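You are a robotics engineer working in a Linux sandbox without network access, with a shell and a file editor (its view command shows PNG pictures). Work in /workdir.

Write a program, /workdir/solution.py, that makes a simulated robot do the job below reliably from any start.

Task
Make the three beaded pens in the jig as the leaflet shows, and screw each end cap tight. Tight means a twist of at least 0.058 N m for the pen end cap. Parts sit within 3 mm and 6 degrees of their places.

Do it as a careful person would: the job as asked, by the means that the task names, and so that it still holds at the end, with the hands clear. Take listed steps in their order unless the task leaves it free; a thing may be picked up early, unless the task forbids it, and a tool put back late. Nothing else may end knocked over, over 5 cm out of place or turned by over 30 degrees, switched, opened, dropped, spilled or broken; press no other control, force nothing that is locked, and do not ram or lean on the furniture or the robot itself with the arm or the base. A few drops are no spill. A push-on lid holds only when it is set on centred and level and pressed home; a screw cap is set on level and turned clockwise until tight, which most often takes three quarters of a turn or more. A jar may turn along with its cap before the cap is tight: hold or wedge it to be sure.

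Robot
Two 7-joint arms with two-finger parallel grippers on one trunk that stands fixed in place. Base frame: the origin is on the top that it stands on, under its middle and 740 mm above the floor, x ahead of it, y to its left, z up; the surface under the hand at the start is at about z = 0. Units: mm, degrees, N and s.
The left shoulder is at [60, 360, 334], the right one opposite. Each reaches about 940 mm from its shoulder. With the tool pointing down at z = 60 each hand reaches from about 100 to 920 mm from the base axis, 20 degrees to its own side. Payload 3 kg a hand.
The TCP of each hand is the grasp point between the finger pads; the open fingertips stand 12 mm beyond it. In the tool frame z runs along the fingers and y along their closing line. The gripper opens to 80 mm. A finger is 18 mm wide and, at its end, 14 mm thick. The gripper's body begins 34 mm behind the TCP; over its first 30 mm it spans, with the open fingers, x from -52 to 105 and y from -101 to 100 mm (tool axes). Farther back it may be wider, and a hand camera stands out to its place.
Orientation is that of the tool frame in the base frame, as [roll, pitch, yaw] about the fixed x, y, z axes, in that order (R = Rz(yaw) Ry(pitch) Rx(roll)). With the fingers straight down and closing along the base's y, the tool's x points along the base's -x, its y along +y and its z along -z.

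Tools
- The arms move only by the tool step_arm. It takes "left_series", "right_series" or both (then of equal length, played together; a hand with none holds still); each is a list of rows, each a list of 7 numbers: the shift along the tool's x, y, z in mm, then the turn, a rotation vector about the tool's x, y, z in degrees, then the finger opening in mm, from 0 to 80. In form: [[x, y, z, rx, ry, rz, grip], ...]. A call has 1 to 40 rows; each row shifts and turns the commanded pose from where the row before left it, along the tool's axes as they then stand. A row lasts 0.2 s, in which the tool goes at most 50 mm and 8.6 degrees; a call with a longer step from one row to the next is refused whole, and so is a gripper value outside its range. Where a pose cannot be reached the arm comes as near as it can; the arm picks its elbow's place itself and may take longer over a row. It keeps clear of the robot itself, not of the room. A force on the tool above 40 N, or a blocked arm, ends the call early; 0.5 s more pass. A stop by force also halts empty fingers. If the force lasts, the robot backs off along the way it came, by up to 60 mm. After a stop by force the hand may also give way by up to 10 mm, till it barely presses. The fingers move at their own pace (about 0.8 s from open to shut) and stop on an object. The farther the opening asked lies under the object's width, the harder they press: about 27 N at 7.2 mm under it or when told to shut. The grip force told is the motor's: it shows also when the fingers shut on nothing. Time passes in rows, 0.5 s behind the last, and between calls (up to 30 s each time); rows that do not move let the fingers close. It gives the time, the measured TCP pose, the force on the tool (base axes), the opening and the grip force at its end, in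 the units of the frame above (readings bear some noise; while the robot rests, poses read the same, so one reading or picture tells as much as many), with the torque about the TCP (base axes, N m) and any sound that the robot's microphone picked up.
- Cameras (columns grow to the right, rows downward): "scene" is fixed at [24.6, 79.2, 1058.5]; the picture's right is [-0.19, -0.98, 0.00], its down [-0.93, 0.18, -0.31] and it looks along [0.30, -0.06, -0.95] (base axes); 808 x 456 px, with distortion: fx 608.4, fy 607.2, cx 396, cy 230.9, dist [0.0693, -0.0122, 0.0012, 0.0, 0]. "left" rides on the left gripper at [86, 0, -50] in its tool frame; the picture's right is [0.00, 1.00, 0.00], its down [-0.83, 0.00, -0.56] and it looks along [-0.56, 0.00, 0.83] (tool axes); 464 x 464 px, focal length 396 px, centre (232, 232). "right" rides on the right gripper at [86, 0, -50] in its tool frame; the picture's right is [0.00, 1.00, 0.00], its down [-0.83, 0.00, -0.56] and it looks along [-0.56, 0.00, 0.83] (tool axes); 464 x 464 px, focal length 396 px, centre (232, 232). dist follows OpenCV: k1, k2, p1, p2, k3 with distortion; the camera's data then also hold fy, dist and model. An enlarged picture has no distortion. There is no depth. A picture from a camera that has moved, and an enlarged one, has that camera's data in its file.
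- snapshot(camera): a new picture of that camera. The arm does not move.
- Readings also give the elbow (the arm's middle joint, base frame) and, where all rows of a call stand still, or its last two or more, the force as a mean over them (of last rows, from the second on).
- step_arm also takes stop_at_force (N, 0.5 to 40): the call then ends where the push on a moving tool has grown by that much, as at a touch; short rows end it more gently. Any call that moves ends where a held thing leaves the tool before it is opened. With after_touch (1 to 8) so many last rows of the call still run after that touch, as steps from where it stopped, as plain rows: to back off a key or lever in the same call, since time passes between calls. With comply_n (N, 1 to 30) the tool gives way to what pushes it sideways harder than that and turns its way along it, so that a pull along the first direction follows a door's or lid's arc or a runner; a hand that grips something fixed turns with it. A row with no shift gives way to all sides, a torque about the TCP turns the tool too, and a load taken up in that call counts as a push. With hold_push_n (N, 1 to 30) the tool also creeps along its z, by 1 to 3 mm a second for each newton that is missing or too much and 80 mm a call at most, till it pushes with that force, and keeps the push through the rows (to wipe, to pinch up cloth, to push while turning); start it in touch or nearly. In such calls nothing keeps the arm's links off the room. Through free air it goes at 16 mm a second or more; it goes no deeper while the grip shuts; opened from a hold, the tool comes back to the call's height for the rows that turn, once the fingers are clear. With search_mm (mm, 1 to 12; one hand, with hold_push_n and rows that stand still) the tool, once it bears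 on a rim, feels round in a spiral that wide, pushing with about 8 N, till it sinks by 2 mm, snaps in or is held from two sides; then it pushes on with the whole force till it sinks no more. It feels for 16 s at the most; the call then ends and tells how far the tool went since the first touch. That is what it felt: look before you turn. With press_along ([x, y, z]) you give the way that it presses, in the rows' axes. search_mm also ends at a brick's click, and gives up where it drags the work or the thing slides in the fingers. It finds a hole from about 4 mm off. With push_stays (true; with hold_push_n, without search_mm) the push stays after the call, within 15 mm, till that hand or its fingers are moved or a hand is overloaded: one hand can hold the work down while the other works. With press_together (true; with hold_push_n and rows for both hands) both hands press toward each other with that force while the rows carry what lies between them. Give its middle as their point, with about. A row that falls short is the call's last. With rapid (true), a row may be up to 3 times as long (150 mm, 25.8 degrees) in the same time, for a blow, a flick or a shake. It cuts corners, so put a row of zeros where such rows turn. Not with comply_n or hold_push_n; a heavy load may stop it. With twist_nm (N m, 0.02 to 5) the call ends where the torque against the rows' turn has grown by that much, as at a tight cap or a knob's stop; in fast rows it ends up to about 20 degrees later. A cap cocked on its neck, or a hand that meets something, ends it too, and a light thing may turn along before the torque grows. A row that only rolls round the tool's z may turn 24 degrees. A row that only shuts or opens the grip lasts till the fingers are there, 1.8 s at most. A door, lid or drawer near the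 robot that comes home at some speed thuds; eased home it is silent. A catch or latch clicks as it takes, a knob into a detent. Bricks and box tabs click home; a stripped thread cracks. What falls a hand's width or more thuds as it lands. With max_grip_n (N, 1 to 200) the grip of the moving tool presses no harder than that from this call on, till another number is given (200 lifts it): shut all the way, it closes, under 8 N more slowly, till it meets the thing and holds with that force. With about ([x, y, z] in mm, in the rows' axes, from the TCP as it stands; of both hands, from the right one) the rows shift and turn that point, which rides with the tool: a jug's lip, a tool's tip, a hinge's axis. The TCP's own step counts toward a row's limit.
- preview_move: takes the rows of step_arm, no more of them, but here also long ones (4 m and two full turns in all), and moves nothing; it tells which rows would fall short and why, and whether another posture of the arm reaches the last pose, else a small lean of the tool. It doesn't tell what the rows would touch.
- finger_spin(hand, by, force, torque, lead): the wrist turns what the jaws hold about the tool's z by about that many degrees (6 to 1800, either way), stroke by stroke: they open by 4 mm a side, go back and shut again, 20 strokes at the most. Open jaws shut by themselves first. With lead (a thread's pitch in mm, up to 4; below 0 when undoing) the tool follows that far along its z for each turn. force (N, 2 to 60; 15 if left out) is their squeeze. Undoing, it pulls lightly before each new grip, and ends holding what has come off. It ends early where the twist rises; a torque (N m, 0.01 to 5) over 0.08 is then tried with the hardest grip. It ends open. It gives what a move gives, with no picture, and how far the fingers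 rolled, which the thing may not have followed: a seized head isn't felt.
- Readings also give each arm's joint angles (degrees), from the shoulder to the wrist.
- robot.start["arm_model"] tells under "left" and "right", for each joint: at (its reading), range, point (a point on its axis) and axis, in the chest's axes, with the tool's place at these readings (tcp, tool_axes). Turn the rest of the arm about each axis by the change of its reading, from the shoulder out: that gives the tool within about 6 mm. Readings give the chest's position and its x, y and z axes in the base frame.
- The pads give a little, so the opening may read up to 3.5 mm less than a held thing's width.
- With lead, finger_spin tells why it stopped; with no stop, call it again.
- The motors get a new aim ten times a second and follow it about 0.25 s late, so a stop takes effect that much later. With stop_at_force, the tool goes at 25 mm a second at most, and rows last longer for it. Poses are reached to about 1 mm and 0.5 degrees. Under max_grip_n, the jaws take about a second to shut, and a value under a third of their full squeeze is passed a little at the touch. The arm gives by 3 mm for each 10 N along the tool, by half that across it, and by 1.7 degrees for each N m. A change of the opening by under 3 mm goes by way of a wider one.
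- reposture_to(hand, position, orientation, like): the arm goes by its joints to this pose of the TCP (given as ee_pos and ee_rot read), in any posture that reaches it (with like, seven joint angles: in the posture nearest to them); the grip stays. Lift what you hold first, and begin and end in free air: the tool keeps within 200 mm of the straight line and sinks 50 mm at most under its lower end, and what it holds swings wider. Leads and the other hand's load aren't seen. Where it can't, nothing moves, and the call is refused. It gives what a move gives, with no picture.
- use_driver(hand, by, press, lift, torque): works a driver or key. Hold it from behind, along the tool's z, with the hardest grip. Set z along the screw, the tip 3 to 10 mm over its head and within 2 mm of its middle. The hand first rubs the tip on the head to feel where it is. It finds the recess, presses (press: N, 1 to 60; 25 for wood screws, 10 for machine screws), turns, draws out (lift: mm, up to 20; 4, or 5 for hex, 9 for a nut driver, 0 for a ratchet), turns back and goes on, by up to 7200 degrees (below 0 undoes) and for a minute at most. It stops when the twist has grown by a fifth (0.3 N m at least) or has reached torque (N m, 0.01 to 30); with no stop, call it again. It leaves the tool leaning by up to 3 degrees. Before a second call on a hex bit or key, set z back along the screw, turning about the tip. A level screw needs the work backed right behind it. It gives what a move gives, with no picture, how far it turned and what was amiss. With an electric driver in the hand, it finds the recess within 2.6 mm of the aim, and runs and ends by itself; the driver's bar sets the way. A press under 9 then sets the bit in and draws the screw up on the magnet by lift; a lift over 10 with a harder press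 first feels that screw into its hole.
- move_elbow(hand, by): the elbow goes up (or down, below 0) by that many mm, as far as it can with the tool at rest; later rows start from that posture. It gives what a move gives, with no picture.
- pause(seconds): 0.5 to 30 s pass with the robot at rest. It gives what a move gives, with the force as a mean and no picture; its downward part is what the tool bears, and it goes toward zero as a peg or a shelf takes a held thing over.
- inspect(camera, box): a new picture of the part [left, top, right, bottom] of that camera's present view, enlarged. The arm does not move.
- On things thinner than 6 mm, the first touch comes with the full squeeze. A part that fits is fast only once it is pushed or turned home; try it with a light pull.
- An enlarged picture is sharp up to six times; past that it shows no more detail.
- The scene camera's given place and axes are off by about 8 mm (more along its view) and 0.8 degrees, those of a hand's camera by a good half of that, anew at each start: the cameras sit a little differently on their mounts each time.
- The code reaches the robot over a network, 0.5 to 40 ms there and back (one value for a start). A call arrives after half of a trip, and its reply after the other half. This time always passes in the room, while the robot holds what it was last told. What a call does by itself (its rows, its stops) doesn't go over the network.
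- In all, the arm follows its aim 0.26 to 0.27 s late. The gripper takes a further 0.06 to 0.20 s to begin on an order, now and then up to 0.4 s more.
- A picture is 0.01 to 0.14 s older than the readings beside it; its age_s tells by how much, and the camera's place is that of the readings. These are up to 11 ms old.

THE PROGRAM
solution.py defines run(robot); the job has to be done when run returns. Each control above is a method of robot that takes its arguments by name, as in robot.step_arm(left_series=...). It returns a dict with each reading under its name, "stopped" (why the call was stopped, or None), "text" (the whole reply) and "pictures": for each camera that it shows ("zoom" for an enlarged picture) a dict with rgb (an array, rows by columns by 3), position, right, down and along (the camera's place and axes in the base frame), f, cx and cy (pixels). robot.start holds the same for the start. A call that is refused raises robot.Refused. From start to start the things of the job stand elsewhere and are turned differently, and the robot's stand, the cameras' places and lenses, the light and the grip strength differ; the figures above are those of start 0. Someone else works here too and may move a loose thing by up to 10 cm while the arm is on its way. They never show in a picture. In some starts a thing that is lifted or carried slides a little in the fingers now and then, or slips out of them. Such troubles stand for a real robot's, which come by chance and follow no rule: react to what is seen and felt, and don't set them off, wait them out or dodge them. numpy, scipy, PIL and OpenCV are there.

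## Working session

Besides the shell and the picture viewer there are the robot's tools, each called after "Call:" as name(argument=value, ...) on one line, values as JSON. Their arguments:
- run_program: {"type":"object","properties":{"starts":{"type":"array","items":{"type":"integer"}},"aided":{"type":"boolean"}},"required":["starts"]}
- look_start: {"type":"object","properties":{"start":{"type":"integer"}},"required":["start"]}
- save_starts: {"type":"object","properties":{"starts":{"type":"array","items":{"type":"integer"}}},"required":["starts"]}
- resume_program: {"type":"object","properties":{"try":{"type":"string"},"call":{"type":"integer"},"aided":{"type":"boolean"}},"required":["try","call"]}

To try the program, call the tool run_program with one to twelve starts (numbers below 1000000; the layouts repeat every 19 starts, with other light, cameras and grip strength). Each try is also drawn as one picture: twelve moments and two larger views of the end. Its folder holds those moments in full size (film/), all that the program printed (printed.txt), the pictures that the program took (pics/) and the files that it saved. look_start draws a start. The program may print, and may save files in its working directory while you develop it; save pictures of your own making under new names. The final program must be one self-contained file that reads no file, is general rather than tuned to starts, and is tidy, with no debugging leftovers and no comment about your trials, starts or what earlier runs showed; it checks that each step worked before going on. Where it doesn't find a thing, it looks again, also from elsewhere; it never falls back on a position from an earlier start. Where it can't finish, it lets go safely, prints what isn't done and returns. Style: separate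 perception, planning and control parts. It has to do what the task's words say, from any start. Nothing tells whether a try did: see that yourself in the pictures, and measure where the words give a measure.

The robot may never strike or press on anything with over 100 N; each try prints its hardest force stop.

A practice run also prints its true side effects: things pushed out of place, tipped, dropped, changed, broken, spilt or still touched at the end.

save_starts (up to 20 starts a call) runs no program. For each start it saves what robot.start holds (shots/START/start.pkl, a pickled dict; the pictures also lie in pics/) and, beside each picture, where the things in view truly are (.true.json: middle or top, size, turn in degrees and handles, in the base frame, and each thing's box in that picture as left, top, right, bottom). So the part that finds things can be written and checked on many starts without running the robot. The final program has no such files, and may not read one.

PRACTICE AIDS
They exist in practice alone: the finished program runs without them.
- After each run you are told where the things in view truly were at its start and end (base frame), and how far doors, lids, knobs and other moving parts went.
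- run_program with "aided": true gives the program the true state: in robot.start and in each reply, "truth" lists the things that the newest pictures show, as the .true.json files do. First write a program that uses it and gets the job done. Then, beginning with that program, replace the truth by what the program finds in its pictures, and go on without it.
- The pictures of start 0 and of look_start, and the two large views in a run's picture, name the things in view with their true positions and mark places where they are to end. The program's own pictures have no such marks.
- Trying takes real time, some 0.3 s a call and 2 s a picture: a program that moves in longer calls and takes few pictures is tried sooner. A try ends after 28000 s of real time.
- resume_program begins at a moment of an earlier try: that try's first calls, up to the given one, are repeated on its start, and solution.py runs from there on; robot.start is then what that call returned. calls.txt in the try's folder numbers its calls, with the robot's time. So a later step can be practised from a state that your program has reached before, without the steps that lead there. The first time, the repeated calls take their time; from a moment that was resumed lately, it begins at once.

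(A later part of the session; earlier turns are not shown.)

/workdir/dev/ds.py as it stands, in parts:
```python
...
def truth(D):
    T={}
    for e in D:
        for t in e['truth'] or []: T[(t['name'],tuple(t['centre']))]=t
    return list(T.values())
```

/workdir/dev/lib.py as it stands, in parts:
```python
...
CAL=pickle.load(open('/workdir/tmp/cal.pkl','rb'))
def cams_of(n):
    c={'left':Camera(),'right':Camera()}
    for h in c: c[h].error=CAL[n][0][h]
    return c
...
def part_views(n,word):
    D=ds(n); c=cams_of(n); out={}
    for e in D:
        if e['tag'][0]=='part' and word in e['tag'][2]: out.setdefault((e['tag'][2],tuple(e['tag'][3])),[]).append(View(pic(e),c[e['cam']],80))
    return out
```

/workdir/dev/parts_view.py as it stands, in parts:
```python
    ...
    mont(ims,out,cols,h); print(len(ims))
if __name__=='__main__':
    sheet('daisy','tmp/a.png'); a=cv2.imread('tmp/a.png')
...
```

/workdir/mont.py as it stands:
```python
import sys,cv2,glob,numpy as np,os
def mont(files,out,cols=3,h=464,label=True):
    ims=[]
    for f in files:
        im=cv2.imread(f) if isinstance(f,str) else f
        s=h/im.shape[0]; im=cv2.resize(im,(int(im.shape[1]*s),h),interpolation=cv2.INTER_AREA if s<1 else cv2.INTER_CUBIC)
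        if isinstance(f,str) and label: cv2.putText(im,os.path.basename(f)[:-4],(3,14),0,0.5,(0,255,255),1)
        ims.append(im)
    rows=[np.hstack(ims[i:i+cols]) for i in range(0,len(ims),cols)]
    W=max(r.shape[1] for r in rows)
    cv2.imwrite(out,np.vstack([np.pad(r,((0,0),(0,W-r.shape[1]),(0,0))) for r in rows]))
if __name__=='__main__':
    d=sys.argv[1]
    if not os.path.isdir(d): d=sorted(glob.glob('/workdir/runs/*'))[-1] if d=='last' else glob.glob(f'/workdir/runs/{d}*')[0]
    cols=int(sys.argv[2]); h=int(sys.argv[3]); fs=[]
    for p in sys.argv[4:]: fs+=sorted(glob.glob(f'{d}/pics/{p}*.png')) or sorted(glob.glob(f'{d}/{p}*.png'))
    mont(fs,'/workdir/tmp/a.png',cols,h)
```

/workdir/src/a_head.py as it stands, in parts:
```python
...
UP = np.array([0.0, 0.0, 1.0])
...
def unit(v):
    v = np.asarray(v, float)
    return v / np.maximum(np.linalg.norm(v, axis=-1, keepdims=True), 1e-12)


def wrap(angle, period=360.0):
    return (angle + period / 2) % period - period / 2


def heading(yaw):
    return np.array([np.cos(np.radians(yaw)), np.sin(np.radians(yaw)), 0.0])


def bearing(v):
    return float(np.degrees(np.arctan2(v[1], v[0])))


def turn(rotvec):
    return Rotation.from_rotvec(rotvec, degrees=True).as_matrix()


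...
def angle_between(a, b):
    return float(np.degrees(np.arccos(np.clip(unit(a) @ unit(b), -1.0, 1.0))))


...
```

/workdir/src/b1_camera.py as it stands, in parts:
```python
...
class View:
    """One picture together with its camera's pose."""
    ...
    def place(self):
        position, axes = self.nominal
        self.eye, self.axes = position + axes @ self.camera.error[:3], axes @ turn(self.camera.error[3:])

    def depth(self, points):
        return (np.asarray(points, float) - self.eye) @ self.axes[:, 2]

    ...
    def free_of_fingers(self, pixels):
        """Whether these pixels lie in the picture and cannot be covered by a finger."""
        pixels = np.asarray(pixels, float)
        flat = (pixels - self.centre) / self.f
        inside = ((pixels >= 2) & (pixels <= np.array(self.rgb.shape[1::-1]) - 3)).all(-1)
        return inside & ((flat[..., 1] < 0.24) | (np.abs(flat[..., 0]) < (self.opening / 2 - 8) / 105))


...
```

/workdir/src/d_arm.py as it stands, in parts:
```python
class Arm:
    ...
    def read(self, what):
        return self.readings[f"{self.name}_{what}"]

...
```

View /workdir/tmp/a.png

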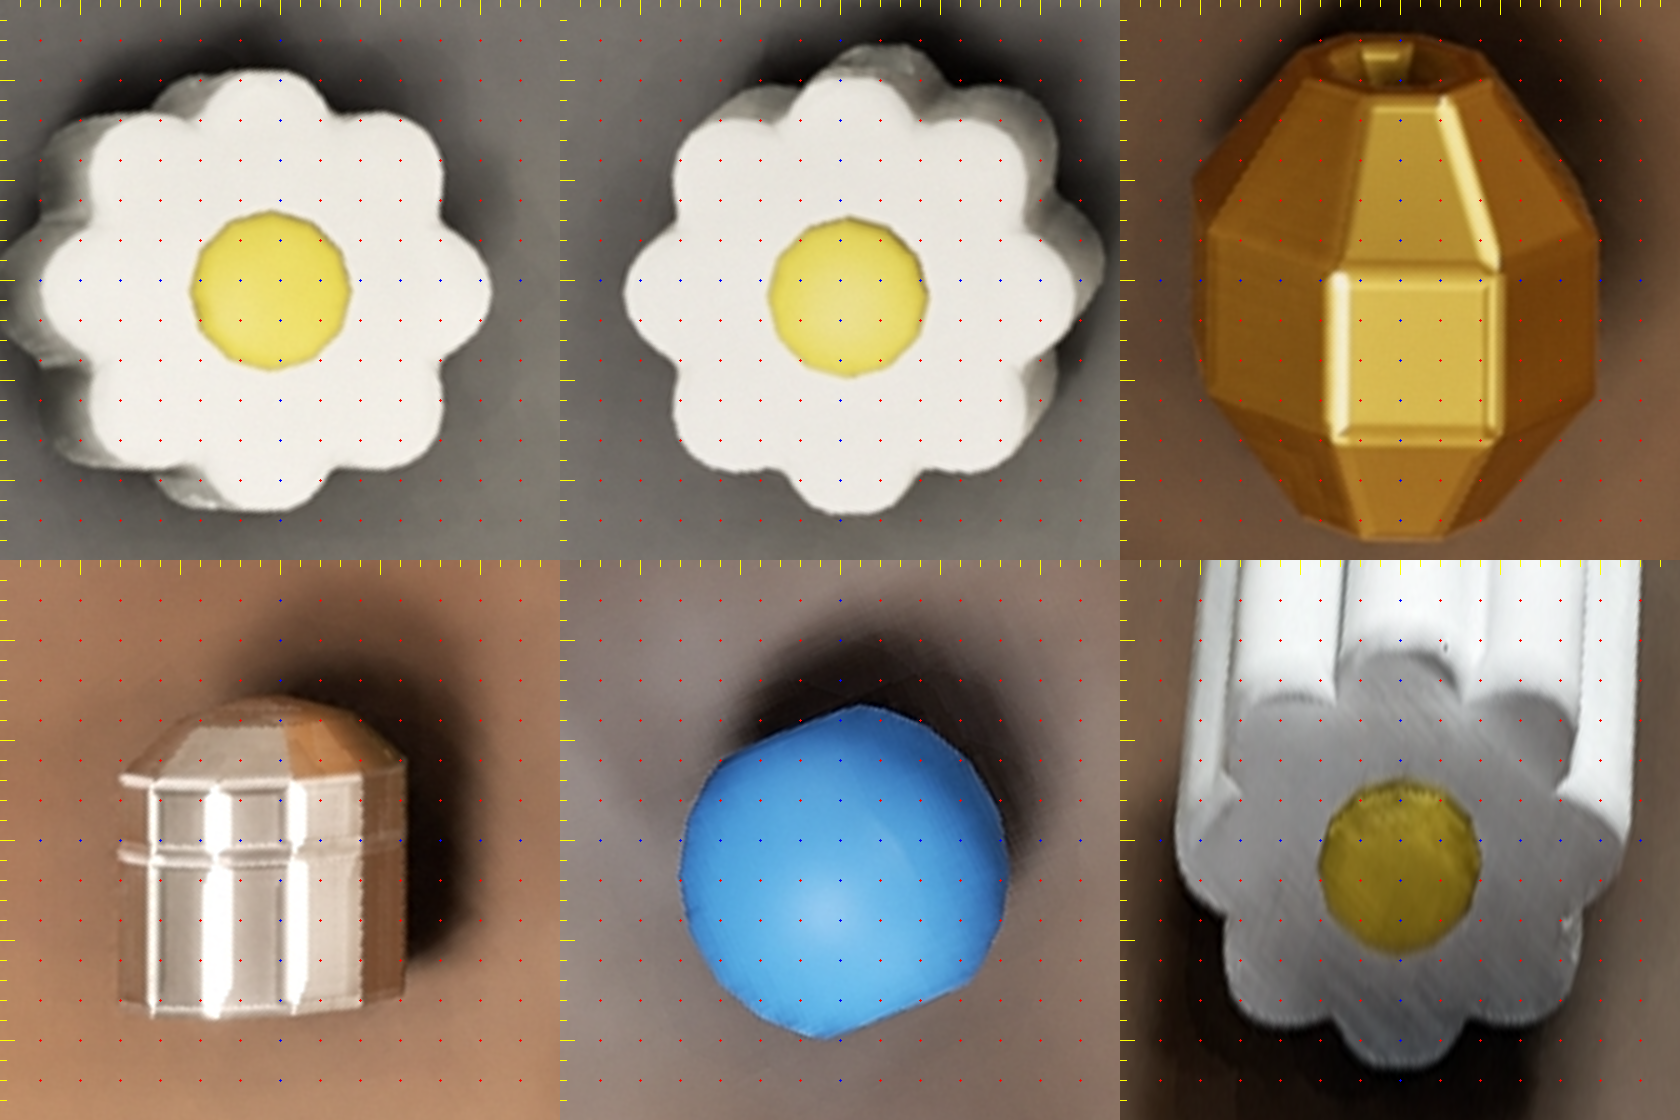

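```bash
cd /workdir && cat > src/b2_fit.py <<'E'


# ======================================================================================
# Perception: fitting the edges of a known shape to pictures
# ======================================================================================

@dataclass
class Lines:
    """Edge samples: places, directions, the normals of the two faces that meet there, and
    the weight of a sample when it is an outline (one face seen) or a crease (both seen)."""
    at: np.ndarray
    along: np.ndarray
    face_a: np.ndarray
    face_b: np.ndarray
    outline: np.ndarray
    crease: np.ndarray

    @staticmethod
    def through(corners, face_a, face_b, outline, crease, step=1.0):
        """Samples a chain of corners; the normals are given once or for each link."""
        corners = np.asarray(corners, float)
        links = np.diff(corners, axis=0)
        lengths = np.linalg.norm(links, axis=1)
        marks = np.concatenate([[0.0], np.cumsum(lengths)])
        count = max(1, round(marks[-1] / step))
        spots = (np.arange(count) + 0.5) * marks[-1] / count
        i = np.searchsorted(marks, spots) - 1
        faces = [np.broadcast_to(unit(face), links.shape)[i] for face in (face_a, face_b)]
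        weights = [np.full(count, weight * marks[-1] / count) for weight in (outline, crease)]
        return Lines(corners[i] + unit(links[i]) * (spots - marks[i])[:, None], unit(links[i]), *faces, *weights)

    @staticmethod
    def join(parts):
        return Lines(*(np.concatenate([getattr(part, name) for part in parts]) for name in Lines.__annotations__))


class Shape:
    """A rigid shape: convex bodies give outlines, lines give all other edges."""

    def __init__(self, bodies=(), lines=(), hides=None):
        self.bodies, self.lines, self.hides = bodies, Lines.join(lines) if lines else None, hides
        self.points = np.vstack([*bodies, *([self.lines.at] if lines else [])])

    def edges(self, eye):
        """Places, directions and weights of the edges seen from the eye (own frame)."""
        found = [self.outline_of(body, eye) for body in self.bodies]
        if self.lines:
            lines, sight = self.lines, unit(eye - self.lines.at)
            a, b = (lines.face_a * sight).sum(1), (lines.face_b * sight).sum(1)
            weight = np.where(np.minimum(a, b) > 0.06, lines.crease, np.where(a * b < 0, lines.outline, 0.0))
            weight = weight * np.linalg.norm(np.cross(lines.along, sight), axis=1)
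            found.append((lines.at[weight > 0], lines.along[weight > 0], weight[weight > 0]))
        at, along, weight = (np.concatenate(column) for column in zip(*found))
        if self.hides:
            seen = ~self.hides(at, unit(eye - at))
            at, along, weight = at[seen], along[seen], weight[seen]
        return at, along, weight

    @staticmethod
    def outline_of(body, eye, step=1.0):
        sight = unit(body.mean(0) - eye)
        side = unit(np.cross(sight, [0.6, 0.64, 0.48]))
        flat = (body - eye) @ np.column_stack([side, np.cross(sight, side)]) / ((body - eye) @ sight)[:, None]
        flat *= np.linalg.norm(body.mean(0) - eye)
        loop = cv2.convexHull(flat.astype(np.float32), returnPoints=False)[:, 0]
        loop = np.append(loop, loop[0])
        marks = np.concatenate([[0.0], np.cumsum(np.linalg.norm(np.diff(flat[loop], axis=0), axis=1))])
        spots = np.arange(0.5 * step, marks[-1], step)
        i = np.searchsorted(marks, spots) - 1
        links = body[loop[i + 1]] - body[loop[i]]
        share = (spots - marks[i]) / (marks[i + 1] - marks[i])
        return body[loop[i]] + links * share[:, None], unit(links), np.full(len(spots), step)


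def sample(image, pixels):
    pixels = np.asarray(pixels, np.float32)
    flat = pixels.reshape(-1, pixels.shape[-2], 2) if pixels.ndim > 2 else pixels[None]
    values = cv2.remap(image, flat, None, cv2.INTER_LINEAR, borderMode=cv2.BORDER_CONSTANT)
    return values.reshape(pixels.shape[:-1] + image.shape[2:])


def sharp_gradients(rgb, blur=1.0):
    """Colour gradients without the soft ones of shadows and wood grain, scaled so that 1
    is what just stands out from the picture's own grain."""
    tone = np.sqrt(rgb.astype(np.float32) + 12.0)
    band = cv2.GaussianBlur(tone, (0, 0), blur) - cv2.GaussianBlur(tone, (0, 0), 2.6 * blur)
    gx, gy = (cv2.Scharr(band, cv2.CV_32F, dx, 1 - dx, scale=blur / 32) for dx in (1, 0))
    floor = max(3.5 * np.percentile(np.sqrt((gx ** 2 + gy ** 2).sum(2))[::3, ::3], 35), 0.02)
    return gx / floor, gy / floor


def edge_field(gx, gy):
    """Complex picture: its size tells how clearly an edge is there (0 to 1), its angle is
    twice that of the edge's normal."""
    xx, yy, xy = (gx * gx).sum(2), (gy * gy).sum(2), (gx * gy).sum(2)
    return (xx - yy + 2j * xy) / (xx + yy + 4.0)


class Patch:
    """The part of a view round a place, made ready for edge fitting."""
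    FINEST_MM = 0.11

    def __init__(self, view, place, reach):
        self.view = view
        mm_per_px = view.depth(place) / view.f
        low = np.maximum(np.floor(view.project(place) - 1.25 * reach / mm_per_px), 0).astype(int)
        high = np.ceil(view.project(place) + 1.25 * reach / mm_per_px).astype(int)
        crop = view.rgb[low[1]:max(high[1], low[1] + 8), low[0]:max(high[0], low[0] + 8)]
        self.zoom = min(1.0, mm_per_px / self.FINEST_MM)
        self.rgb = cv2.resize(crop, None, fx=self.zoom, fy=self.zoom, interpolation=cv2.INTER_AREA)
        self.low, self.mm_per_px = low, mm_per_px / self.zoom
        self.gx, self.gy = sharp_gradients(self.rgb)

    def project(self, points):
        return (self.view.project(points) - self.low + 0.5) * self.zoom - 0.5

    def edges_of(self, shape, p, R):
        """The shape's visible edges: places in space, pixels, normals, weights."""
        at, along, weight = shape.edges(R.T @ (self.view.eye - p))
        at, along = p + at @ R.T, along @ R.T
        shown = self.view.free_of_fingers(self.view.project(at))
        at, along, weight = at[shown], along[shown], weight[shown]
        pixels = self.project(at)
        tangent = unit(self.project(at + 0.1 * along) - pixels)
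        return at, pixels, np.column_stack([-tangent[:, 1], tangent[:, 0]]), weight

    def nearest_edges(self, pixels, normals, reach_mm):
        """For each sample the offset (mm) along its normal to the likeliest edge of the
        same direction, and how clear that edge is (0 to 1)."""
        reach = max(reach_mm / self.mm_per_px, 1.0)
        steps = np.arange(-np.ceil(2 * reach), np.ceil(2 * reach) + 0.1, 0.5 if reach < 3 else 1.0)
        spots = pixels[:, None] + steps[:, None] * normals[:, None]
        gx, gy = sample(self.gx, spots), sample(self.gy, spots)
        across = ((gx * normals[:, None, :1] + gy * normals[:, None, 1:]) ** 2).sum(2)
        total = (gx ** 2 + gy ** 2).sum(2) + 1e-9
        size = np.sqrt(across)
        before, here, after = size[:, :-2], size[:, 1:-1], size[:, 2:]
        around = ndimage.maximum_filter1d(size, int(7 / (steps[1] - steps[0])) | 1, axis=1)[:, 1:-1]
        clear = ((across / total) ** 4 * across / (across + 2.0))[:, 1:-1] * np.minimum(1.0, (here / (0.6 * around + 1e-9)) ** 2)
        clear = clear * ((here >= before) & (here >= after))
        offset = steps[1:-1] + 0.5 * (steps[1] - steps[0]) * (after - before) / np.maximum(2 * here - before - after, 1e-6)
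        worth = clear * np.exp(-0.5 * np.minimum(offset / reach, 9.0) ** 2)
        rows, best = np.arange(len(pixels)), worth.argmax(1)
        return np.where(worth[rows, best] > 0, offset[rows, best], 0.0) * self.mm_per_px, worth[rows, best]


@dataclass
class Fit:
    p: np.ndarray
    R: np.ndarray
    support: float = 0.0        # share of the shape's edges that the pictures show
    evidence: float = 0.0       # length of shown edges less that of missing ones


def refine(shape, patches, p, R, spread=(5, 5, 5, 30, 30, 30), frame=np.eye(3), reaches=(1.0, 0.7, 0.5, 0.35, 0.25, 0.2)):
    """Moves the shape onto the pictures' edges. The spread (shifts and turns about the
    frame's axes) tells how far it may be from the pose given."""
    stiffness = 1.0 / np.square(np.maximum(spread, 1e-3))
    moved = np.zeros(6)
    for reach in reaches:
        normal, right = np.diag(stiffness), -stiffness * moved
        for patch in patches:
            at, pixels, normals, weight = patch.edges_of(shape, p, R)
            if len(at):
                offset, worth = patch.nearest_edges(pixels, normals, reach)
                view = patch.view
                flat = (view.project(at) - view.centre) / view.f
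                pull = np.column_stack([normals, -(normals * flat).sum(1)]) @ view.axes.T
                pull *= (view.f * patch.zoom * patch.mm_per_px / view.depth(at))[:, None]
                slope = np.hstack([pull @ frame, np.radians(np.cross(at - p, pull)) @ frame])
                trust = weight * worth / 0.3 ** 2
                normal, right = normal + slope.T @ (slope * trust[:, None]), right + slope.T @ (trust * offset)
        step = np.linalg.solve(normal, right)
        moved += step
        p, R = p + frame @ step[:3], turn(frame @ step[3:]) @ R
    return judge(shape, patches, p, R)


def judge(shape, patches, p, R):
    shown = total = 0.0
    for patch in patches:
        _, pixels, normals, weight = patch.edges_of(shape, p, R)
        if len(weight):
            shown += weight @ patch.nearest_edges(pixels, normals, 0.22)[1]
            total += weight.sum()
    return Fit(p, R, shown / max(total, 1e-6), (shown - 0.35 * total) / len(patches))


def search(shape, patches, p, turns, shifts, keep):
    """Tries each of the turns at each of the shifts from p. Returns the best poses."""
    scores = np.zeros((len(turns), len(shifts)))
    for patch in patches:
        shrink = min(1.0, patch.mm_per_px / 0.45)
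        field_ = edge_field(patch.gx, patch.gy)
        coarse = cv2.resize(np.dstack([field_.real, field_.imag]).astype(np.float32), None, fx=shrink, fy=shrink,
                            interpolation=cv2.INTER_AREA)
        coarse = cv2.GaussianBlur(coarse, (0, 0), 0.9) * max(1.0, 0.6 / shrink)
        moves = np.round((patch.project(p + shifts) - patch.project(p)) * shrink).astype(int)
        pad = np.abs(moves).max() + 1
        padded = np.pad(coarse[..., 0] + 1j * coarse[..., 1], pad).astype(np.complex64)
        moves, which = np.unique(moves @ [1, padded.shape[1]], return_inverse=True)
        for k, R in enumerate(turns):
            _, pixels, normals, weight = patch.edges_of(shape, p, R)
            cells = np.clip(np.round((pixels + 0.5) * shrink - 0.5).astype(int), 0, np.array(coarse.shape[1::-1]) - 1) + pad
            wanted = (weight * (normals[:, 0] - 1j * normals[:, 1]) ** 2).astype(np.complex64)
            found = wanted @ padded.ravel()[(cells @ [1, padded.shape[1]])[:, None] + moves]
            scores[k] += (found.real - 0.2 * weight.sum())[which]
    return [(p + shifts[scores[k].argmax()], turns[k]) for k in np.argsort(-scores.max(1))[:keep]]


def shift_grid(reach, step, heights):
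    across = np.arange(-reach, reach + 1e-6, step)
    return np.array(np.meshgrid(across, across, heights)).reshape(3, -1).T
E
cat > src/b3_shapes.py <<'E'


# ======================================================================================
# Perception: the shapes of the things
# ======================================================================================

def circle(radius, z, sides=24, start=0.0):
    angles = np.radians(start + 360.0 * np.arange(sides + 1) / sides)
    return np.column_stack([radius * np.cos(angles), radius * np.sin(angles), np.full(sides + 1, float(z))])


def turned_body(profile, sides=32):
    return np.vstack([circle(radius, z, sides)[:-1] for radius, z in profile])


def ring(radius, z, slope_a, slope_b, crease, outline=0.0, sides=24):
    """A circular edge between two faces whose normals rise by the slopes given."""
    outward = circle(1.0, 0.0, sides, 180.0 / sides)[:-1]
    faces = [outward * np.cos(np.radians(slope)) + UP * np.sin(np.radians(slope)) for slope in (slope_a, slope_b)]
    return Lines.through(circle(radius, z, sides), *faces, outline, crease)


def ridges(low, high, sides, crease, outline=0.0):
    """The lengthwise edges of a faceted body between two (radius, z) levels."""
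    slope = np.arctan2(low[0] - high[0], high[1] - low[1])
    faces = circle(np.cos(slope), np.sin(slope), sides, -180.0 / sides)
    return [Lines.through([a, b], faces[i], faces[i + 1], outline, crease)
            for i, (a, b) in enumerate(zip(circle(*low, sides)[:-1], circle(*high, sides)[:-1]))]


def round_bead_shape():
    profile = [(8.4 * np.cos(a), 8.3 * np.sin(a)) for a in np.radians(np.linspace(-64, 64, 17))]
    holes = [ring(radius, end * z, end * 90, end * 90, weight)
             for end in (-1, 1) for radius, z, weight in ((2.5, 6.5, 0.8), (3.3, 7.4, 0.8))]
    return Shape([turned_body(profile)], holes)


def wooden_bead_shape():
    profile = [(8.95 - 2.05 * (z / 11) ** 2, z) for z in np.linspace(-11, 11, 9)]
    ends = [edge for end in (-1, 1) for edge in (ring(6.9, end * 11, end * 90, end * 20, 1.0),
                                                 ring(3.3, end * 11, end * 90, end * 90, 1.5))]
    return Shape([turned_body(profile)], ends)


def lantern_shape():
    band, tip = (10.5, 4.3), (5.0, 11.0)
    lines = ridges((band[0], -band[1]), band, 8, 0.5) + ridges(band, tip, 8, 0.5)
    lines += ridges((tip[0], -tip[1]), (band[0], -band[1]), 8, 0.5)
    for end in (-1, 1):
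        lines += [ring(band[0], end * band[1], 0, end * 37, 0.5, sides=8), ring(tip[0], end * tip[1], end * 37, end * 90, 1.0, sides=8),
                  ring(3.3, end * tip[1], end * 90, end * 90, 1.0, sides=8)]
    return Shape([turned_body([(radius, end * z) for end in (-1, 1) for radius, z in (band, tip)], 8)], lines)


def cap_shape():
    profile = [(6.4, -7.5), (6.4, 4.2), (3.9, 6.7), (2.0, 7.3), (0.1, 7.5)]
    return Shape([turned_body(profile)], [ring(6.4, 4.2, 0, 45, 1.0), ring(6.4, 0.6, 0, 0, 0.6), ring(3.9, 6.7, 45, 72, 0.8),
                                          ring(6.4, -7.5, 0, -90, 1.0), ring(3.0, -7.5, -90, -90, 1.0)])


def daisy_shape():
    """The hole runs along z and the faces look along y."""
    half = 4.6

    def petal_radius(angle):
        return 9.1 + 2.15 * np.abs(np.cos(4 * angle)) ** 0.85

    def hides(at, sight):
        x, y, z = np.moveaxis(at[:, None] + sight[:, None] * np.array([1.5, 3.0, 5.0, 8.0])[:, None], 2, 0)
        return ((np.abs(y) < half - 0.2) & (np.hypot(x, z) < petal_radius(np.arctan2(z, x)) - 0.5)).any(1)

    angles = np.radians(np.linspace(0, 360, 97))
    rim = petal_radius(angles)[:, None] * np.column_stack([np.cos(angles), 0 * angles, np.sin(angles)])
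    rim[:, 2] = np.clip(rim[:, 2], -11, 11)
    face = np.array([0.0, 1.0, 0.0])
    sides = unit(np.cross(face, np.diff(rim, axis=0)))
    lines = [Lines.through([corner - half * face, corner + half * face], sides[i - 1], sides[i], *((0.0, 0.3) if i % 12 == 6 else (1.0, 0.0)))
             for i, corner in enumerate(rim[:-1])]
    for end in (-1, 1):
        lines += [Lines.through(rim + end * half * face, end * face, sides, 1.0, 0.45),
                  Lines.through(circle(4.0, end * half)[:, [0, 2, 1]], end * face, end * face, 0.0, 0.8),
                  ring(2.3, end * 10.8, end * 90, end * 90, 2.5)]
    return Shape(lines=lines, hides=hides)


def directions(step, lowest):
    """Frames whose z axes cover the sphere from straight up down to the given tilt."""
    frames = []
    for tilt in np.arange(0.0, lowest + 1, step):
        span = 180.0 if tilt == lowest == 90 else 360.0
        count = max(1, round(span * np.sin(np.radians(tilt)) / step))
        frames += [turn(tilt * heading(yaw)) for yaw in np.arange(count) * span / count]
    return frames


def spun(frames, angles):
    return [frame @ turn(angle * UP) for frame in frames for angle in angles]


def daisy_turns():
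    standing = [turn(yaw * UP) @ turn([0, roll, 0]) for yaw in range(0, 180, 10) for roll in (0, 22, 45, 65, 90, 115, 135, 158)]
    return standing + [turn(yaw * UP) @ turn([90, 0, 0]) for yaw in np.arange(0, 180, 11.25)]
E
cat > dev/fit1.py <<'E'
exec(open('/workdir/dev/lib.py').read())
SH={'round':(round_bead_shape(),directions(15,90)),'wooden':(wooden_bead_shape(),directions(18,90)),'lantern':(lantern_shape(),spun(directions(18,90),(0,15,30))),
    'cap':(cap_shape(),directions(18,180)),'daisy':(daisy_shape(),daisy_turns())}
def draw(shape,patch,f,size=260):
    s=size/(34/patch.mm_per_px); c=patch.project(f.p)
    M=np.array([[s,0,size/2-s*c[0]],[0,s,size/2-s*c[1]]]); im=cv2.warpAffine(patch.rgb[:,:,::-1].copy(),M,(size,size),flags=cv2.INTER_CUBIC)
    at,px,nr,w=patch.edges_of(shape,f.p,f.R)
    if len(at):
        o,wo=patch.nearest_edges(px,nr,0.22)
        for q,x in zip((px-c)*s+size/2,wo): cv2.circle(im,(int(q[0]*16),int(q[1]*16)),14,(0,int(255*x),int(255*(1-x))) ,-1,cv2.LINE_AA,4)
    return im
if __name__=='__main__':
    word=sys.argv[1]; rng=np.random.default_rng(0); ims=[]; res=[]
    for n in STARTS:
        T={(t['name'],tuple(t['centre'])):t for t in truth(ds(n))}
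        for k,V in part_views(n,word).items():
            t=T[k]; c=np.array(k[1]); V=V[:3]
            if len(V)<2 or (word=='round' and not t['tilt']%180 and rng.random()<0.75): continue
            shape,turns=SH[word]; p0=c+rng.uniform(-3,3,3); t0=time.time()
            P=[Patch(v,p0,22) for v in V]
            H=search(shape,P,p0,turns,shift_grid(5,0.7,np.arange(-4,4.1,1.3)),5); t1=time.time()
            f=max((refine(shape,P,*h) for h in H),key=lambda f:f.evidence)
            tilt=angle_between(f.R[:,2],UP); tt=t['tilt']
            if word!='cap': tilt,tt=min(tilt,180-tilt),min(tt,180-tt)
            print(n,k[0][-12:],len(V),'err',f.p-c,'tilt %.0f/%d'%(tilt,tt),'yaw %.1f'%wrap(bearing(f.R[:,0])-t['yaw'],180 if word=='daisy' else 45) if word in('daisy','lantern') else '','sup %.2f ev %.0f'%(f.support,f.evidence),'%.1f+%.1fs'%(t1-t0,time.time()-t1))
            ims+=[draw(shape,p,f) for p in P[:2]]; res.append((n,k,f.p,f.R))
    mont(ims[:36],'tmp/a.png',6,260); pickle.dump(res,open(f'tmp/fit_{word}.pkl','wb'))
E
python3 dev/fit1.py round; cp tmp/a.png tmp/b.png;  python3 dev/fit1.py daisy
```

```text
0  orange bead 3 err [ 0.55 -0.46 -0.12] tilt 3/0  sup 0.65 ev 24 0.5+0.2s
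2 d green bead 3 err [-0.14  0.15  2.43] tilt 1/0  sup 0.66 ev 25 0.4+0.2s
2 nd pink bead 3 err [-0.45  0.14  1.54] tilt 2/0  sup 0.50 ev 12 0.4+0.2s
4 und red bead 3 err [-0.17  1.1   0.76] tilt 84/81  sup 0.67 ev 21 0.4+0.2s
4 d green bead 3 err [0.03 0.57 0.85] tilt 2/0  sup 0.63 ev 23 0.4+0.2s
4  orange bead 2 err [-0.38  1.32  0.21] tilt 45/45  sup 0.64 ev 17 0.2+0.1s
4  purple bead 3 err [-0.36  1.19 -0.1 ] tilt 80/81  sup 0.60 ev 18 0.4+0.2s
8 nd blue bead 3 err [-1.04 -1.14 -0.47] tilt 84/81  sup 0.58 ev 15 0.4+0.2s
9 nd blue bead 3 err [-0.44 -0.83 -1.96] tilt 45/45  sup 0.56 ev 17 0.4+0.2s
9 nd pink bead 3 err [ 0.12 -0.33 -0.25] tilt 3/0  sup 0.49 ev 12 0.4+0.2s
10 und red bead 3 err [ 0.05 -0.73  0.07] tilt 3/0  sup 0.60 ev 21 0.4+0.2s
10 d green bead 3 err [ 0.3  -0.36  0.06] tilt 44/44  sup 0.62 ev 22 0.4+0.2s
11  orange bead 2 err [ 0.67 -0.66 -0.71] tilt 1/0  sup 0.75 ev 32 0.2+0.1s
11 nd blue bead 3 err [ 0.7  -0.83 -0.65] tilt 1/0  sup 0.70 ev 28 0.4+0.2s
13 d green bead 3 err [-0.21  0.42  0.56] tilt 2/0  sup 0.63 ev 23 0.3+0.1s
13 nd pink bead 3 err [-0.44  0.19 -1.36] tilt 83/81  sup 0.58 ev 15 0.3+0.2s
13 nd blue bead 3 err [-0.01  0.8   0.17] tilt 3/0  sup 0.54 ev 15 0.3+0.2s
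13 d black bead 2 err [ 0.45  2.63 -5.33] tilt 1/0  sup 0.77 ev 34 0.2+0.1s
14  orange bead 3 err [-0.82 -0.64 -0.41] tilt 1/0  sup 0.63 ev 23 0.4+0.2s
14 nd blue bead 2 err [-0.95 -0.65  0.21] tilt 2/0  sup 0.64 ev 23 0.2+0.1s
14 d green bead 3 err [-0.66 -0.72 -0.54] tilt 1/0  sup 0.53 ev 14 0.3+0.1s
14  yellow bead 2 err [-0.93 -0.45  0.28] tilt 2/0  sup 0.65 ev 24 0.2+0.1s
14 und red bead 3 err [-0.32 -0.14 -0.43] tilt 77/81  sup 0.51 ev 12 0.3+0.2s
16  orange bead 3 err [-0.28  0.3   0.39] tilt 2/0  sup 0.59 ev 19 0.4+0.2s
16  yellow bead 3 err [-0.3   0.4   0.09] tilt 1/0  sup 0.59 ev 19 0.4+0.2s
16 d black bead 3 err [-0.21  0.67 -0.25] tilt 1/0  sup 0.66 ev 18 0.3+0.1s
16 und red bead 3 err [-0.11  0.04 -0.72] tilt 4/0  sup 0.61 ev 21 0.3+0.2s
17  purple bead 3 err [-0.08 -0.03  0.73] tilt 1/0  sup 0.62 ev 22 0.3+0.2s
17 nd pink bead 3 err [ 0.49  0.57 -0.37] tilt 83/81  sup 0.59 ev 18 0.4+0.2s
17  orange bead 3 err [-0.52  0.14 -0.28] tilt 61/62  sup 0.60 ev 19 0.4+0.2s
17 nd blue bead 3 err [0.42 0.32 0.66] tilt 1/0  sup 0.63 ev 23 0.3+0.2s
18  orange bead 2 err [-0.25 -0.84 -1.41] tilt 62/62  sup 0.70 ev 27 0.2+0.1s
18 nd blue bead 3 err [-0.49 -0.67 -0.16] tilt 1/0  sup 0.66 ev 25 0.3+0.2s
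0 daisy bead 2 err [ 0.34 -0.22 -0.68] tilt 1/0 yaw -0.0 sup 0.58 ev 24 0.4+0.1s
2 daisy bead 3 err [-0.02  0.89  1.16] tilt 1/0 yaw -1.1 sup 0.48 ev 20 0.7+0.2s
4 daisy bead 3 err [0.45 1.05 1.59] tilt 1/0 yaw 0.3 sup 0.56 ev 33 0.9+0.2s
8 daisy bead 3 err [-0.72 -1.28 -0.05] tilt 2/0 yaw 1.2 sup 0.52 ev 24 0.7+0.2s
9 daisy bead 3 err [-0.16 -0.72 -2.33] tilt 90/90 yaw -0.2 sup 0.54 ev 27 0.7+0.2s
10 daisy bead 3 err [-0.01 -0.63  0.08] tilt 0/0 yaw 0.6 sup 0.59 ev 33 0.8+0.3s
11 daisy bead 3 err [ 1.22 -1.27 -0.46] tilt 88/90 yaw -30.4 sup 0.48 ev 18 0.8+0.3s
13 daisy bead 3 err [-0.23  0.85  0.96] tilt 1/0 yaw 0.7 sup 0.49 ev 20 0.7+0.2s
14 daisy bead 3 err [-1.26 -0.81 -0.73] tilt 61/62 yaw 0.1 sup 0.55 ev 30 0.8+0.2s
16 daisy bead 3 err [-0.29  0.25  0.65] tilt 1/0 yaw 2.2 sup 0.54 ev 28 0.7+0.2s
17 daisy bead 3 err [-0.    0.32 -0.17] tilt 0/0 yaw -0.2 sup 0.56 ev 34 0.8+0.2s
18 daisy bead 3 err [-0.31 -0.74  0.16] tilt 1/0 yaw 0.5 sup 0.57 ev 33 0.7+0.2s
```

```bash
cd /workdir && cat > dev/ba.py <<'E'
__name__='x'; exec(open('/workdir/dev/fit1.py').read())
out={}
for n in STARTS:
    D=ds(n); cams=cams_of(n); T={(t['name'],tuple(t['centre'])):t for t in truth(D)}; obs=[]
    for e in D:
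        if e['tag'][0]!='part': continue
        k=(e['tag'][2],tuple(e['tag'][3])); t=T[k]
        w=[w for w in SH if w in k[0]][0]
        if t['tilt']%180 or w in('daisy','lantern'): continue
        v=View(pic(e),cams[e['cam']],80); c=np.array(k[1]); P=[Patch(v,c,22)]
        h=search(SH[w][0],P,c,[np.eye(3)],shift_grid(3,0.5,[0]),1)[0]
        f=refine(SH[w][0],P,*h,spread=(3,3,0.01,0.01,0.01,0.01))
        if f.support>0.45: obs.append((k,v,v.project(f.p),e['cam'],e['tag'][1]))
    keys=[k for k in {o[0] for o in obs} if sum(o[0]==k for o in obs)>1]; obs=[o for o in obs if o[0] in keys]
    def res(x,usetruth):
        cams['left'].error,cams['right'].error=x[:6],x[6:12]; r=[]
        for k,v,px,h,_ in obs:
            v.place(); P=x[12+3*keys.index(k):][:3]; r.append((v.project(P)-px)*v.depth(P)/v.f)
        r=np.ravel(r)
        return np.r_[r/0.1,(x[12:]-np.ravel([k[1] for k in keys]))/(0.3 if usetruth else 50),x[:12]/np.tile([12,12,12,1,1,1],2)]
    x0=np.r_[CAL[n][0]['left'],CAL[n][0]['right'],np.ravel([k[1] for k in keys])]
    for ut in(0,1):
        f=optimize.least_squares(res,x0,args=(ut,),loss='soft_l1'); r=res(f.x,ut)[:2*len(obs)]*0.1
        e=(f.x-x0)[12:].reshape(-1,3)
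        print(n,ut,len(obs),'rms %.3f'%r.std(),'d',(f.x-x0)[:12],'poserr',e.mean(0),e.std(0))
    out[n]=f.x[:12]
pickle.dump(out,open('tmp/ba.pkl','wb'))
E
python3 dev/ba.py
```

```text
0 0 35 rms 0.178 d [ 0.65 -0.96 -0.11 -0.12 -0.09  0.04  0.89 -0.53  0.55 -0.   -0.16 -0.01] poserr [ 0.31 -0.31 -0.77] [0.35 0.19 1.67]
0 1 35 rms 0.188 d [ 1.03 -0.18 -0.07  0.   -0.14  0.05 -1.08  0.21  0.09  0.11  0.13 -0.04] poserr [ 0.24 -0.27 -0.46] [0.27 0.15 0.9 ]
2 0 48 rms 0.245 d [-0.99 -1.77  0.24 -0.3   0.14  0.03 -0.1   0.51  0.09  0.07  0.01  0.09] poserr [-0.02 -0.22  0.07] [0.19 0.34 0.65]
2 1 48 rms 0.242 d [-0.64 -1.97  0.6  -0.32  0.08  0.04  0.16  0.88 -0.09  0.11 -0.02  0.09] poserr [-0.01 -0.2  -0.04] [0.17 0.3  0.38]
4 0 21 rms 0.148 d [ 1.24  0.11 -0.76 -0.1  -0.19 -0.01 -0.99  1.31  0.71  0.16  0.11  0.04] poserr [ 0.49  0.48 -0.13] [0.28 0.29 2.01]
4 1 21 rms 0.179 d [ 2.17 -2.06  0.59 -0.42 -0.37 -0.02 -0.51  1.54  0.29  0.18  0.05  0.04] poserr [ 0.58  0.35 -0.19] [0.25 0.3  0.61]
8 0 38 rms 0.199 d [ 2.68 -1.67  0.93 -0.2  -0.36 -0.02 -0.18 -0.21  0.56  0.01  0.03 -0.  ] poserr [-0.46 -0.56  0.06] [0.4  0.27 1.63]
8 1 38 rms 0.216 d [ 2.52 -0.85  0.96 -0.08 -0.33 -0.01 -0.13 -0.1   0.39  0.03  0.04 -0.01] poserr [-0.53 -0.46 -0.21] [0.26 0.22 0.41]
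9 0 50 rms 0.254 d [-0.31  0.56 -1.31  0.    0.04  0.02  0.11  0.63 -0.51  0.1  -0.02  0.02] poserr [ 0.34 -0.37  0.06] [0.21 0.18 0.73]
9 1 50 rms 0.258 d [-0.29  0.4  -1.28 -0.01  0.04  0.02  0.49  0.85 -0.67  0.14 -0.07  0.02] poserr [ 0.3  -0.33  0.11] [0.19 0.16 0.54]
10 0 36 rms 0.158 d [-0.43 -0.76 -0.4  -0.11  0.04  0.08 -0.64 -0.23  0.21 -0.    0.11 -0.04] poserr [-0.18 -0.42 -0.07] [0.18 0.3  0.63]
10 1 36 rms 0.155 d [-0.32 -0.9  -0.3  -0.13  0.03  0.08 -0.62  0.17  0.15  0.05  0.1  -0.03] poserr [-0.17 -0.39 -0.06] [0.16 0.28 0.48]
11 0 38 rms 0.185 d [-0.56 -0.26 -0.5  -0.04  0.08 -0.05 -0.29  1.41  1.35  0.23  0.07  0.01] poserr [ 0.78 -0.74  0.07] [0.18 0.13 1.72]
11 1 38 rms 0.190 d [-0.33 -0.27 -0.41 -0.02  0.06 -0.05 -0.18  0.96  0.98  0.17  0.05  0.01] poserr [ 0.63 -0.59 -0.33] [0.1  0.14 0.65]
13 0 33 rms 0.141 d [ 1.04  2.33 -0.23  0.25 -0.12 -0.07  1.2   0.48 -0.48  0.01 -0.21  0.05] poserr [0.2  0.4  0.08] [0.18 0.27 0.96]
13 1 33 rms 0.153 d [ 1.01  2.08 -0.02  0.22 -0.12 -0.06  1.54  2.15 -0.97  0.26 -0.27  0.02] poserr [0.17 0.35 0.15] [0.14 0.2  0.43]
14 0 36 rms 0.131 d [ 0.4   1.9  -0.2   0.3  -0.09  0.03  1.13 -0.44 -0.24 -0.01 -0.12 -0.07] poserr [-0.92 -0.71 -0.1 ] [0.21 0.24 0.93]
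14 1 36 rms 0.151 d [ 0.3   0.58 -0.03  0.11 -0.07  0.03  0.79  0.21 -0.96  0.07 -0.09 -0.05] poserr [-0.87 -0.65 -0.04] [0.24 0.18 0.36]
16 0 41 rms 0.125 d [-0.89  0.14  0.15 -0.04  0.13 -0.02  2.26  1.18 -0.31  0.13 -0.3   0.01] poserr [0.02 0.26 0.43] [0.19 0.13 0.38]
16 1 41 rms 0.127 d [-1.01 -0.16  0.38 -0.08  0.15 -0.01  2.47  1.32 -0.06  0.15 -0.33  0.01] poserr [0.01 0.22 0.2 ] [0.17 0.12 0.23]
17 0 26 rms 0.098 d [ 1.46  0.21  1.65  0.04 -0.23  0.14  0.62 -0.02  0.68  0.05 -0.07  0.02] poserr [-0.    0.47 -0.55] [0.23 0.22 1.03]
17 1 26 rms 0.110 d [ 1.04 -0.32  0.69 -0.02 -0.18  0.14  0.69  0.13 -0.07  0.08 -0.07  0.01] poserr [-0.12  0.44 -0.11] [0.17 0.28 0.31]
18 0 29 rms 0.090 d [ 0.41 -0.65  0.36 -0.08 -0.06 -0.    0.13 -0.52 -0.13 -0.08 -0.01 -0.03] poserr [-0.11 -0.77 -0.94] [0.32 0.22 0.49]
18 1 29 rms 0.113 d [ 0.44 -0.21 -0.03 -0.02 -0.06 -0.01  0.78  1.49 -0.58  0.23 -0.09 -0.06] poserr [-0.13 -0.74 -0.25] [0.3  0.22 0.21]
```

```bash
cd /workdir && python3 - <<'E'
exec(open('/workdir/dev/lib.py').read())
np.set_printoptions(precision=5)
D=ds(2)
for e in D[9:26]:
    q=e['q']; print(e['tag'][:2],q['position'],q['along'],q['right'],q['f'],q['cx'],q['cy'],q['age_s'])
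E
```

```text
('view', 1) [449.1 421.6 401.7] [ 0.0026 -0.0035 -1.    ] [ 0.1699  0.9855 -0.003 ] 395.6 232.0 232.0 0.035
('tile', 1) [449.1 421.6 401.7] [ 0.0027 -0.0035 -1.    ] [ 0.1698  0.9855 -0.003 ] 791.2 464.0 464.0 0.042
('tile', 1) [449.1 421.6 401.7] [ 0.0027 -0.0035 -1.    ] [ 0.1698  0.9855 -0.003 ] 791.2 0.0 464.0 0.029
('tile', 1) [449.  421.6 401.7] [ 0.0027 -0.0035 -1.    ] [ 0.1697  0.9856 -0.003 ] 791.2 464.0 0.0 0.036
('tile', 1) [449.  421.6 401.7] [ 0.0027 -0.0035 -1.    ] [ 0.1696  0.9856 -0.003 ] 791.2 0.0 0.0 0.032
('part', 1) [449.  421.7 401.7] [ 0.0027 -0.0035 -1.    ] [ 0.1696  0.9856 -0.003 ] 2353.3 850.7 1088.6 0.019
('part', 1) [449.  421.7 401.7] [ 0.0027 -0.0036 -1.    ] [ 0.1696  0.9856 -0.003 ] 2353.3 701.9 1380.1 0.049
('part', 1) [449.  421.7 401.7] [ 0.0027 -0.0036 -1.    ] [ 0.1695  0.9856 -0.003 ] 2353.3 1326.6 523.5 0.046
('view', 2) [228.6 250.7 401.6] [ 0.0019 -0.0005 -1.    ] [0.3415 0.9399 0.0001] 395.6 232.0 232.0 0.035
('tile', 2) [228.6 250.7 401.6] [ 0.0018 -0.0005 -1.    ] [0.3415 0.9399 0.0001] 791.2 464.0 464.0 0.032
('tile', 2) [228.6 250.7 401.6] [ 0.0018 -0.0005 -1.    ] [0.3415 0.9399 0.0001] 791.2 0.0 464.0 0.028
('tile', 2) [228.6 250.7 401.6] [ 0.0018 -0.0005 -1.    ] [0.3414 0.9399 0.0001] 791.2 464.0 0.0 0.048
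('tile', 2) [228.6 250.8 401.6] [ 0.0018 -0.0005 -1.    ] [0.3414 0.9399 0.0001] 791.2 0.0 0.0 0.045
('part', 2) [228.6 250.8 401.6] [ 0.0018 -0.0005 -1.    ] [0.3414 0.9399 0.0001] 2353.3 -410.5 71.4 0.042
('part', 2) [228.6 250.8 401.6] [ 0.0018 -0.0005 -1.    ] [0.3413 0.9399 0.0001] 2353.3 654.4 285.5 0.029
('part', 2) [228.7 250.8 401.6] [ 0.0018 -0.0005 -1.    ] [0.3413 0.9399 0.    ] 2353.3 89.2 499.7 0.026
('part', 2) [228.7 250.8 401.6] [ 0.0017 -0.0005 -1.    ] [0.3413 0.9399 0.    ] 2353.3 933.9 113.0 0.022
```

```bash
cd /workdir && cat > dev/ba2.py <<'E'
__name__='x'; exec(open('/workdir/dev/fit1.py').read())
for n in [0,2,8,9,11,14,16]:
    D=ds(n); cams=cams_of(n); T={(t['name'],tuple(t['centre'])):t for t in truth(D)}; obs=[]
    for e in D:
        if e['tag'][0]!='part': continue
        k=(e['tag'][2],tuple(e['tag'][3])); t=T[k]
        w=[w for w in SH if w in k[0]][0]
        if t['tilt']%180 or w in('daisy','lantern'): continue
        v=View(pic(e),cams[e['cam']],80); c=np.array(k[1]); P=[Patch(v,c,22)]
        h=search(SH[w][0],P,c,[np.eye(3)],shift_grid(3,0.5,[0]),1)[0]
        f=refine(SH[w][0],P,*h,spread=(3,3,0.01,0.01,0.01,0.01))
        if f.support>0.45: obs.append((k,v,v.project(f.p),e['cam'],e['tag'][1]))
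    keys=[k for k in {o[0] for o in obs} if sum(o[0]==k for o in obs)>1]; obs=[o for o in obs if o[0] in keys]
    def res(x,sf,sb,sr):
        cams['left'].error,cams['right'].error=x[:6],x[6:12]; r=[]
        for k,v,px,h,_ in obs:
            v.place(); P=x[20+3*keys.index(k):][:3]
            if h=='left': P=turn(x[17:20])@(P-[300,0,0])+[300,0,0]+x[14:17]
            r.append(((v.project(P)-v.centre)*(1+x[12+(h=='left')]/100)+v.centre-px)*v.depth(P)/v.f)
        return np.r_[np.ravel(r)/0.1,(x[20:]-np.ravel([k[1] for k in keys]))/2,x[:12]/np.tile([12,12,12,1,1,1],2),x[12:14]/sf,x[14:17]/sb,x[17:20]/sr]
    x0=np.r_[CAL[n][0]['left'],CAL[n][0]['right'],np.zeros(8),np.ravel([k[1] for k in keys])]
    s=''
    for a in((1e-3,1e-3,1e-4),(2,1e-3,1e-4),(1e-3,3,1e-4),(1e-3,3,.3),(2,3,.3)):
        f=optimize.least_squares(res,x0,args=a,loss='soft_l1'); r=res(f.x,*a)[:2*len(obs)]*0.1
        s+=' %.3f'%r.std()
    print(n,len(obs),len(keys),s,f.x[12:20])
E
python3 dev/ba2.py
```

```text
0 35 10  0.177 0.156 0.094 0.092 0.092 [ 0.19 -0.07  0.65 -1.18 -0.2  -0.04 -0.08 -0.01]
2 48 10  0.244 0.231 0.129 0.127 0.126 [-0.29 -0.69  0.79  0.53  0.95 -0.14  0.03  0.01]
8 38 8  0.197 0.198 0.106 0.098 0.092 [ 0.07 -1.03 -0.64 -0.83  0.77 -0.02 -0.04  0.12]
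9 50 9  0.254 0.249 0.106 0.106 0.101 [ 0.57 -0.06  0.85 -0.75  0.91 -0.08  0.   -0.01]
11 38 9  0.183 0.174 0.113 0.113 0.114 [ 0.73 -0.58  0.74 -0.8   0.77 -0.02 -0.05 -0.06]
14 36 10  0.130 0.126 0.078 0.077 0.077 [-0.21 -0.55 -0.27 -0.71  0.6   0.13  0.01  0.01]
16 41 11  0.124 0.110 0.077 0.075 0.073 [-0.85 -0.54 -0.37  0.44  0.77  0.06 -0.09 -0.  ]
```

```bash
cd /workdir && python3 - <<'E'
exec(open('/workdir/dev/lib.py').read())
for n in STARTS:
    for t in truth(ds(n)):
        if 'board' in t['name'] or 'leaflet' in t['name']: print(n,t['name'],t['centre'],t['size'],t['yaw'],t['tilt'])
    P=CAL[n][1]; P=P[(P[:,2]>25)&(P[:,2]<300)&(P[:,0]>380)]
    best=[]
    rng=np.random.default_rng(0)
    for i in range(200):
        a,b,c=P[rng.choice(len(P),3)]; nn=unit(np.cross(b-a,c-a)); inl=np.abs((P-a)@nn)<2
        if np.linalg.norm(nn)>.5 and inl.sum()>len(best): best=P[inl]
    m=best.mean(0); nn=np.linalg.svd(best-m)[2][2]; nn*=np.sign(nn[2]); u=unit(np.cross(UP,nn))
    print(n,len(P),len(best),'lean %.1f yaw %.1f'%(np.degrees(np.arcsin(nn[2])),bearing(-nn)),'foot dist',(m@nn/np.hypot(*nn[:2])).round(1),'lat',(best@u).min().round(),(best@u).max().round(),'zmax',best[:,2].max().round())
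n=14; D=ds(n); c=cams_of(n); V=[View(pic(e),c[e['cam']],80) for e in D if e['tag'][0]=='tile']
X,Y=np.meshgrid(np.arange(620,20,-.7),np.arange(600,-600,-.7),indexing='ij'); G=np.dstack([X,Y,8+0*X]); acc=np.zeros(X.shape+(3,)); W=np.zeros(X.shape)
for v in V:
    px=v.project(G); w=v.free_of_fingers(px)*(np.exp(-np.linalg.norm(G[...,:2]-v.eye[:2],axis=2)/12)); acc+=w[...,None]*sample(v.rgb,px); W+=w
im=(acc/np.maximum(W,1e-30)[...,None]).astype(np.uint8)[:,:,::-1].copy()
for x in range(50,620,50): cv2.putText(im,str(x),(0,int((620-x)/.7)+4),0,0.4,(0,255,255)); cv2.line(im,(30,int((620-x)/.7)),(45,int((620-x)/.7)),(0,255,255))
for y in range(-550,600,50): cv2.putText(im,str(y),(int((600-y)/.7)-12,12),0,0.4,(0,255,255)); cv2.line(im,(int((600-y)/.7),15),(int((600-y)/.7),30),(0,255,255))
cv2.imwrite('tmp/a.png',im)
E
```

```text
0 486 443 lean 29.9 yaw 0.6 foot dist -471.5 lat -177.0 211.0 zmax 197.0
2 761 706 lean 30.0 yaw 2.0 foot dist -457.6 lat -159.0 238.0 zmax 219.0
4 528 495 lean 30.0 yaw -3.7 foot dist -468.3 lat -269.0 83.0 zmax 200.0
8 488 442 lean 30.1 yaw -2.2 foot dist -464.7 lat -178.0 218.0 zmax 197.0
9 844 768 lean 29.9 yaw -2.7 foot dist -469.8 lat -165.0 227.0 zmax 200.0
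10 381 354 lean 30.0 yaw 1.2 foot dist -404.7 lat -35.0 321.0 zmax 233.0
11 616 553 lean 29.9 yaw 2.2 foot dist -471.9 lat -150.0 244.0 zmax 202.0
13 beaded pen leaflet [555.0, -108.0, 133.0] [420.0, 193.0, 265.0] -90.0 0
13 pen barrel board [335.0, -325.0, 19.0] [200.0, 200.0, 38.0] -90.0 0
13 495 447 lean 30.1 yaw -0.0 foot dist -455.5 lat -90.0 292.0 zmax 219.0
14 623 587 lean 30.2 yaw 6.4 foot dist -463.8 lat -81.0 307.0 zmax 203.0
16 bead peg board [335.0, 115.0, 13.0] [240.0, 200.0, 26.0] -90.0 0
16 beaded pen leaflet [557.0, -143.0, 133.0] [420.0, 193.0, 265.0] -90.0 0
16 pen barrel board [335.0, -375.0, 19.0] [200.0, 200.0, 38.0] -90.0 0
16 419 391 lean 30.0 yaw -0.2 foot dist -458.5 lat -58.0 287.0 zmax 182.0
17 546 506 lean 30.0 yaw -1.5 foot dist -474.9 lat -152.0 244.0 zmax 197.0
18 637 597 lean 29.9 yaw 3.3 foot dist -465.5 lat -212.0 183.0 zmax 196.0
```

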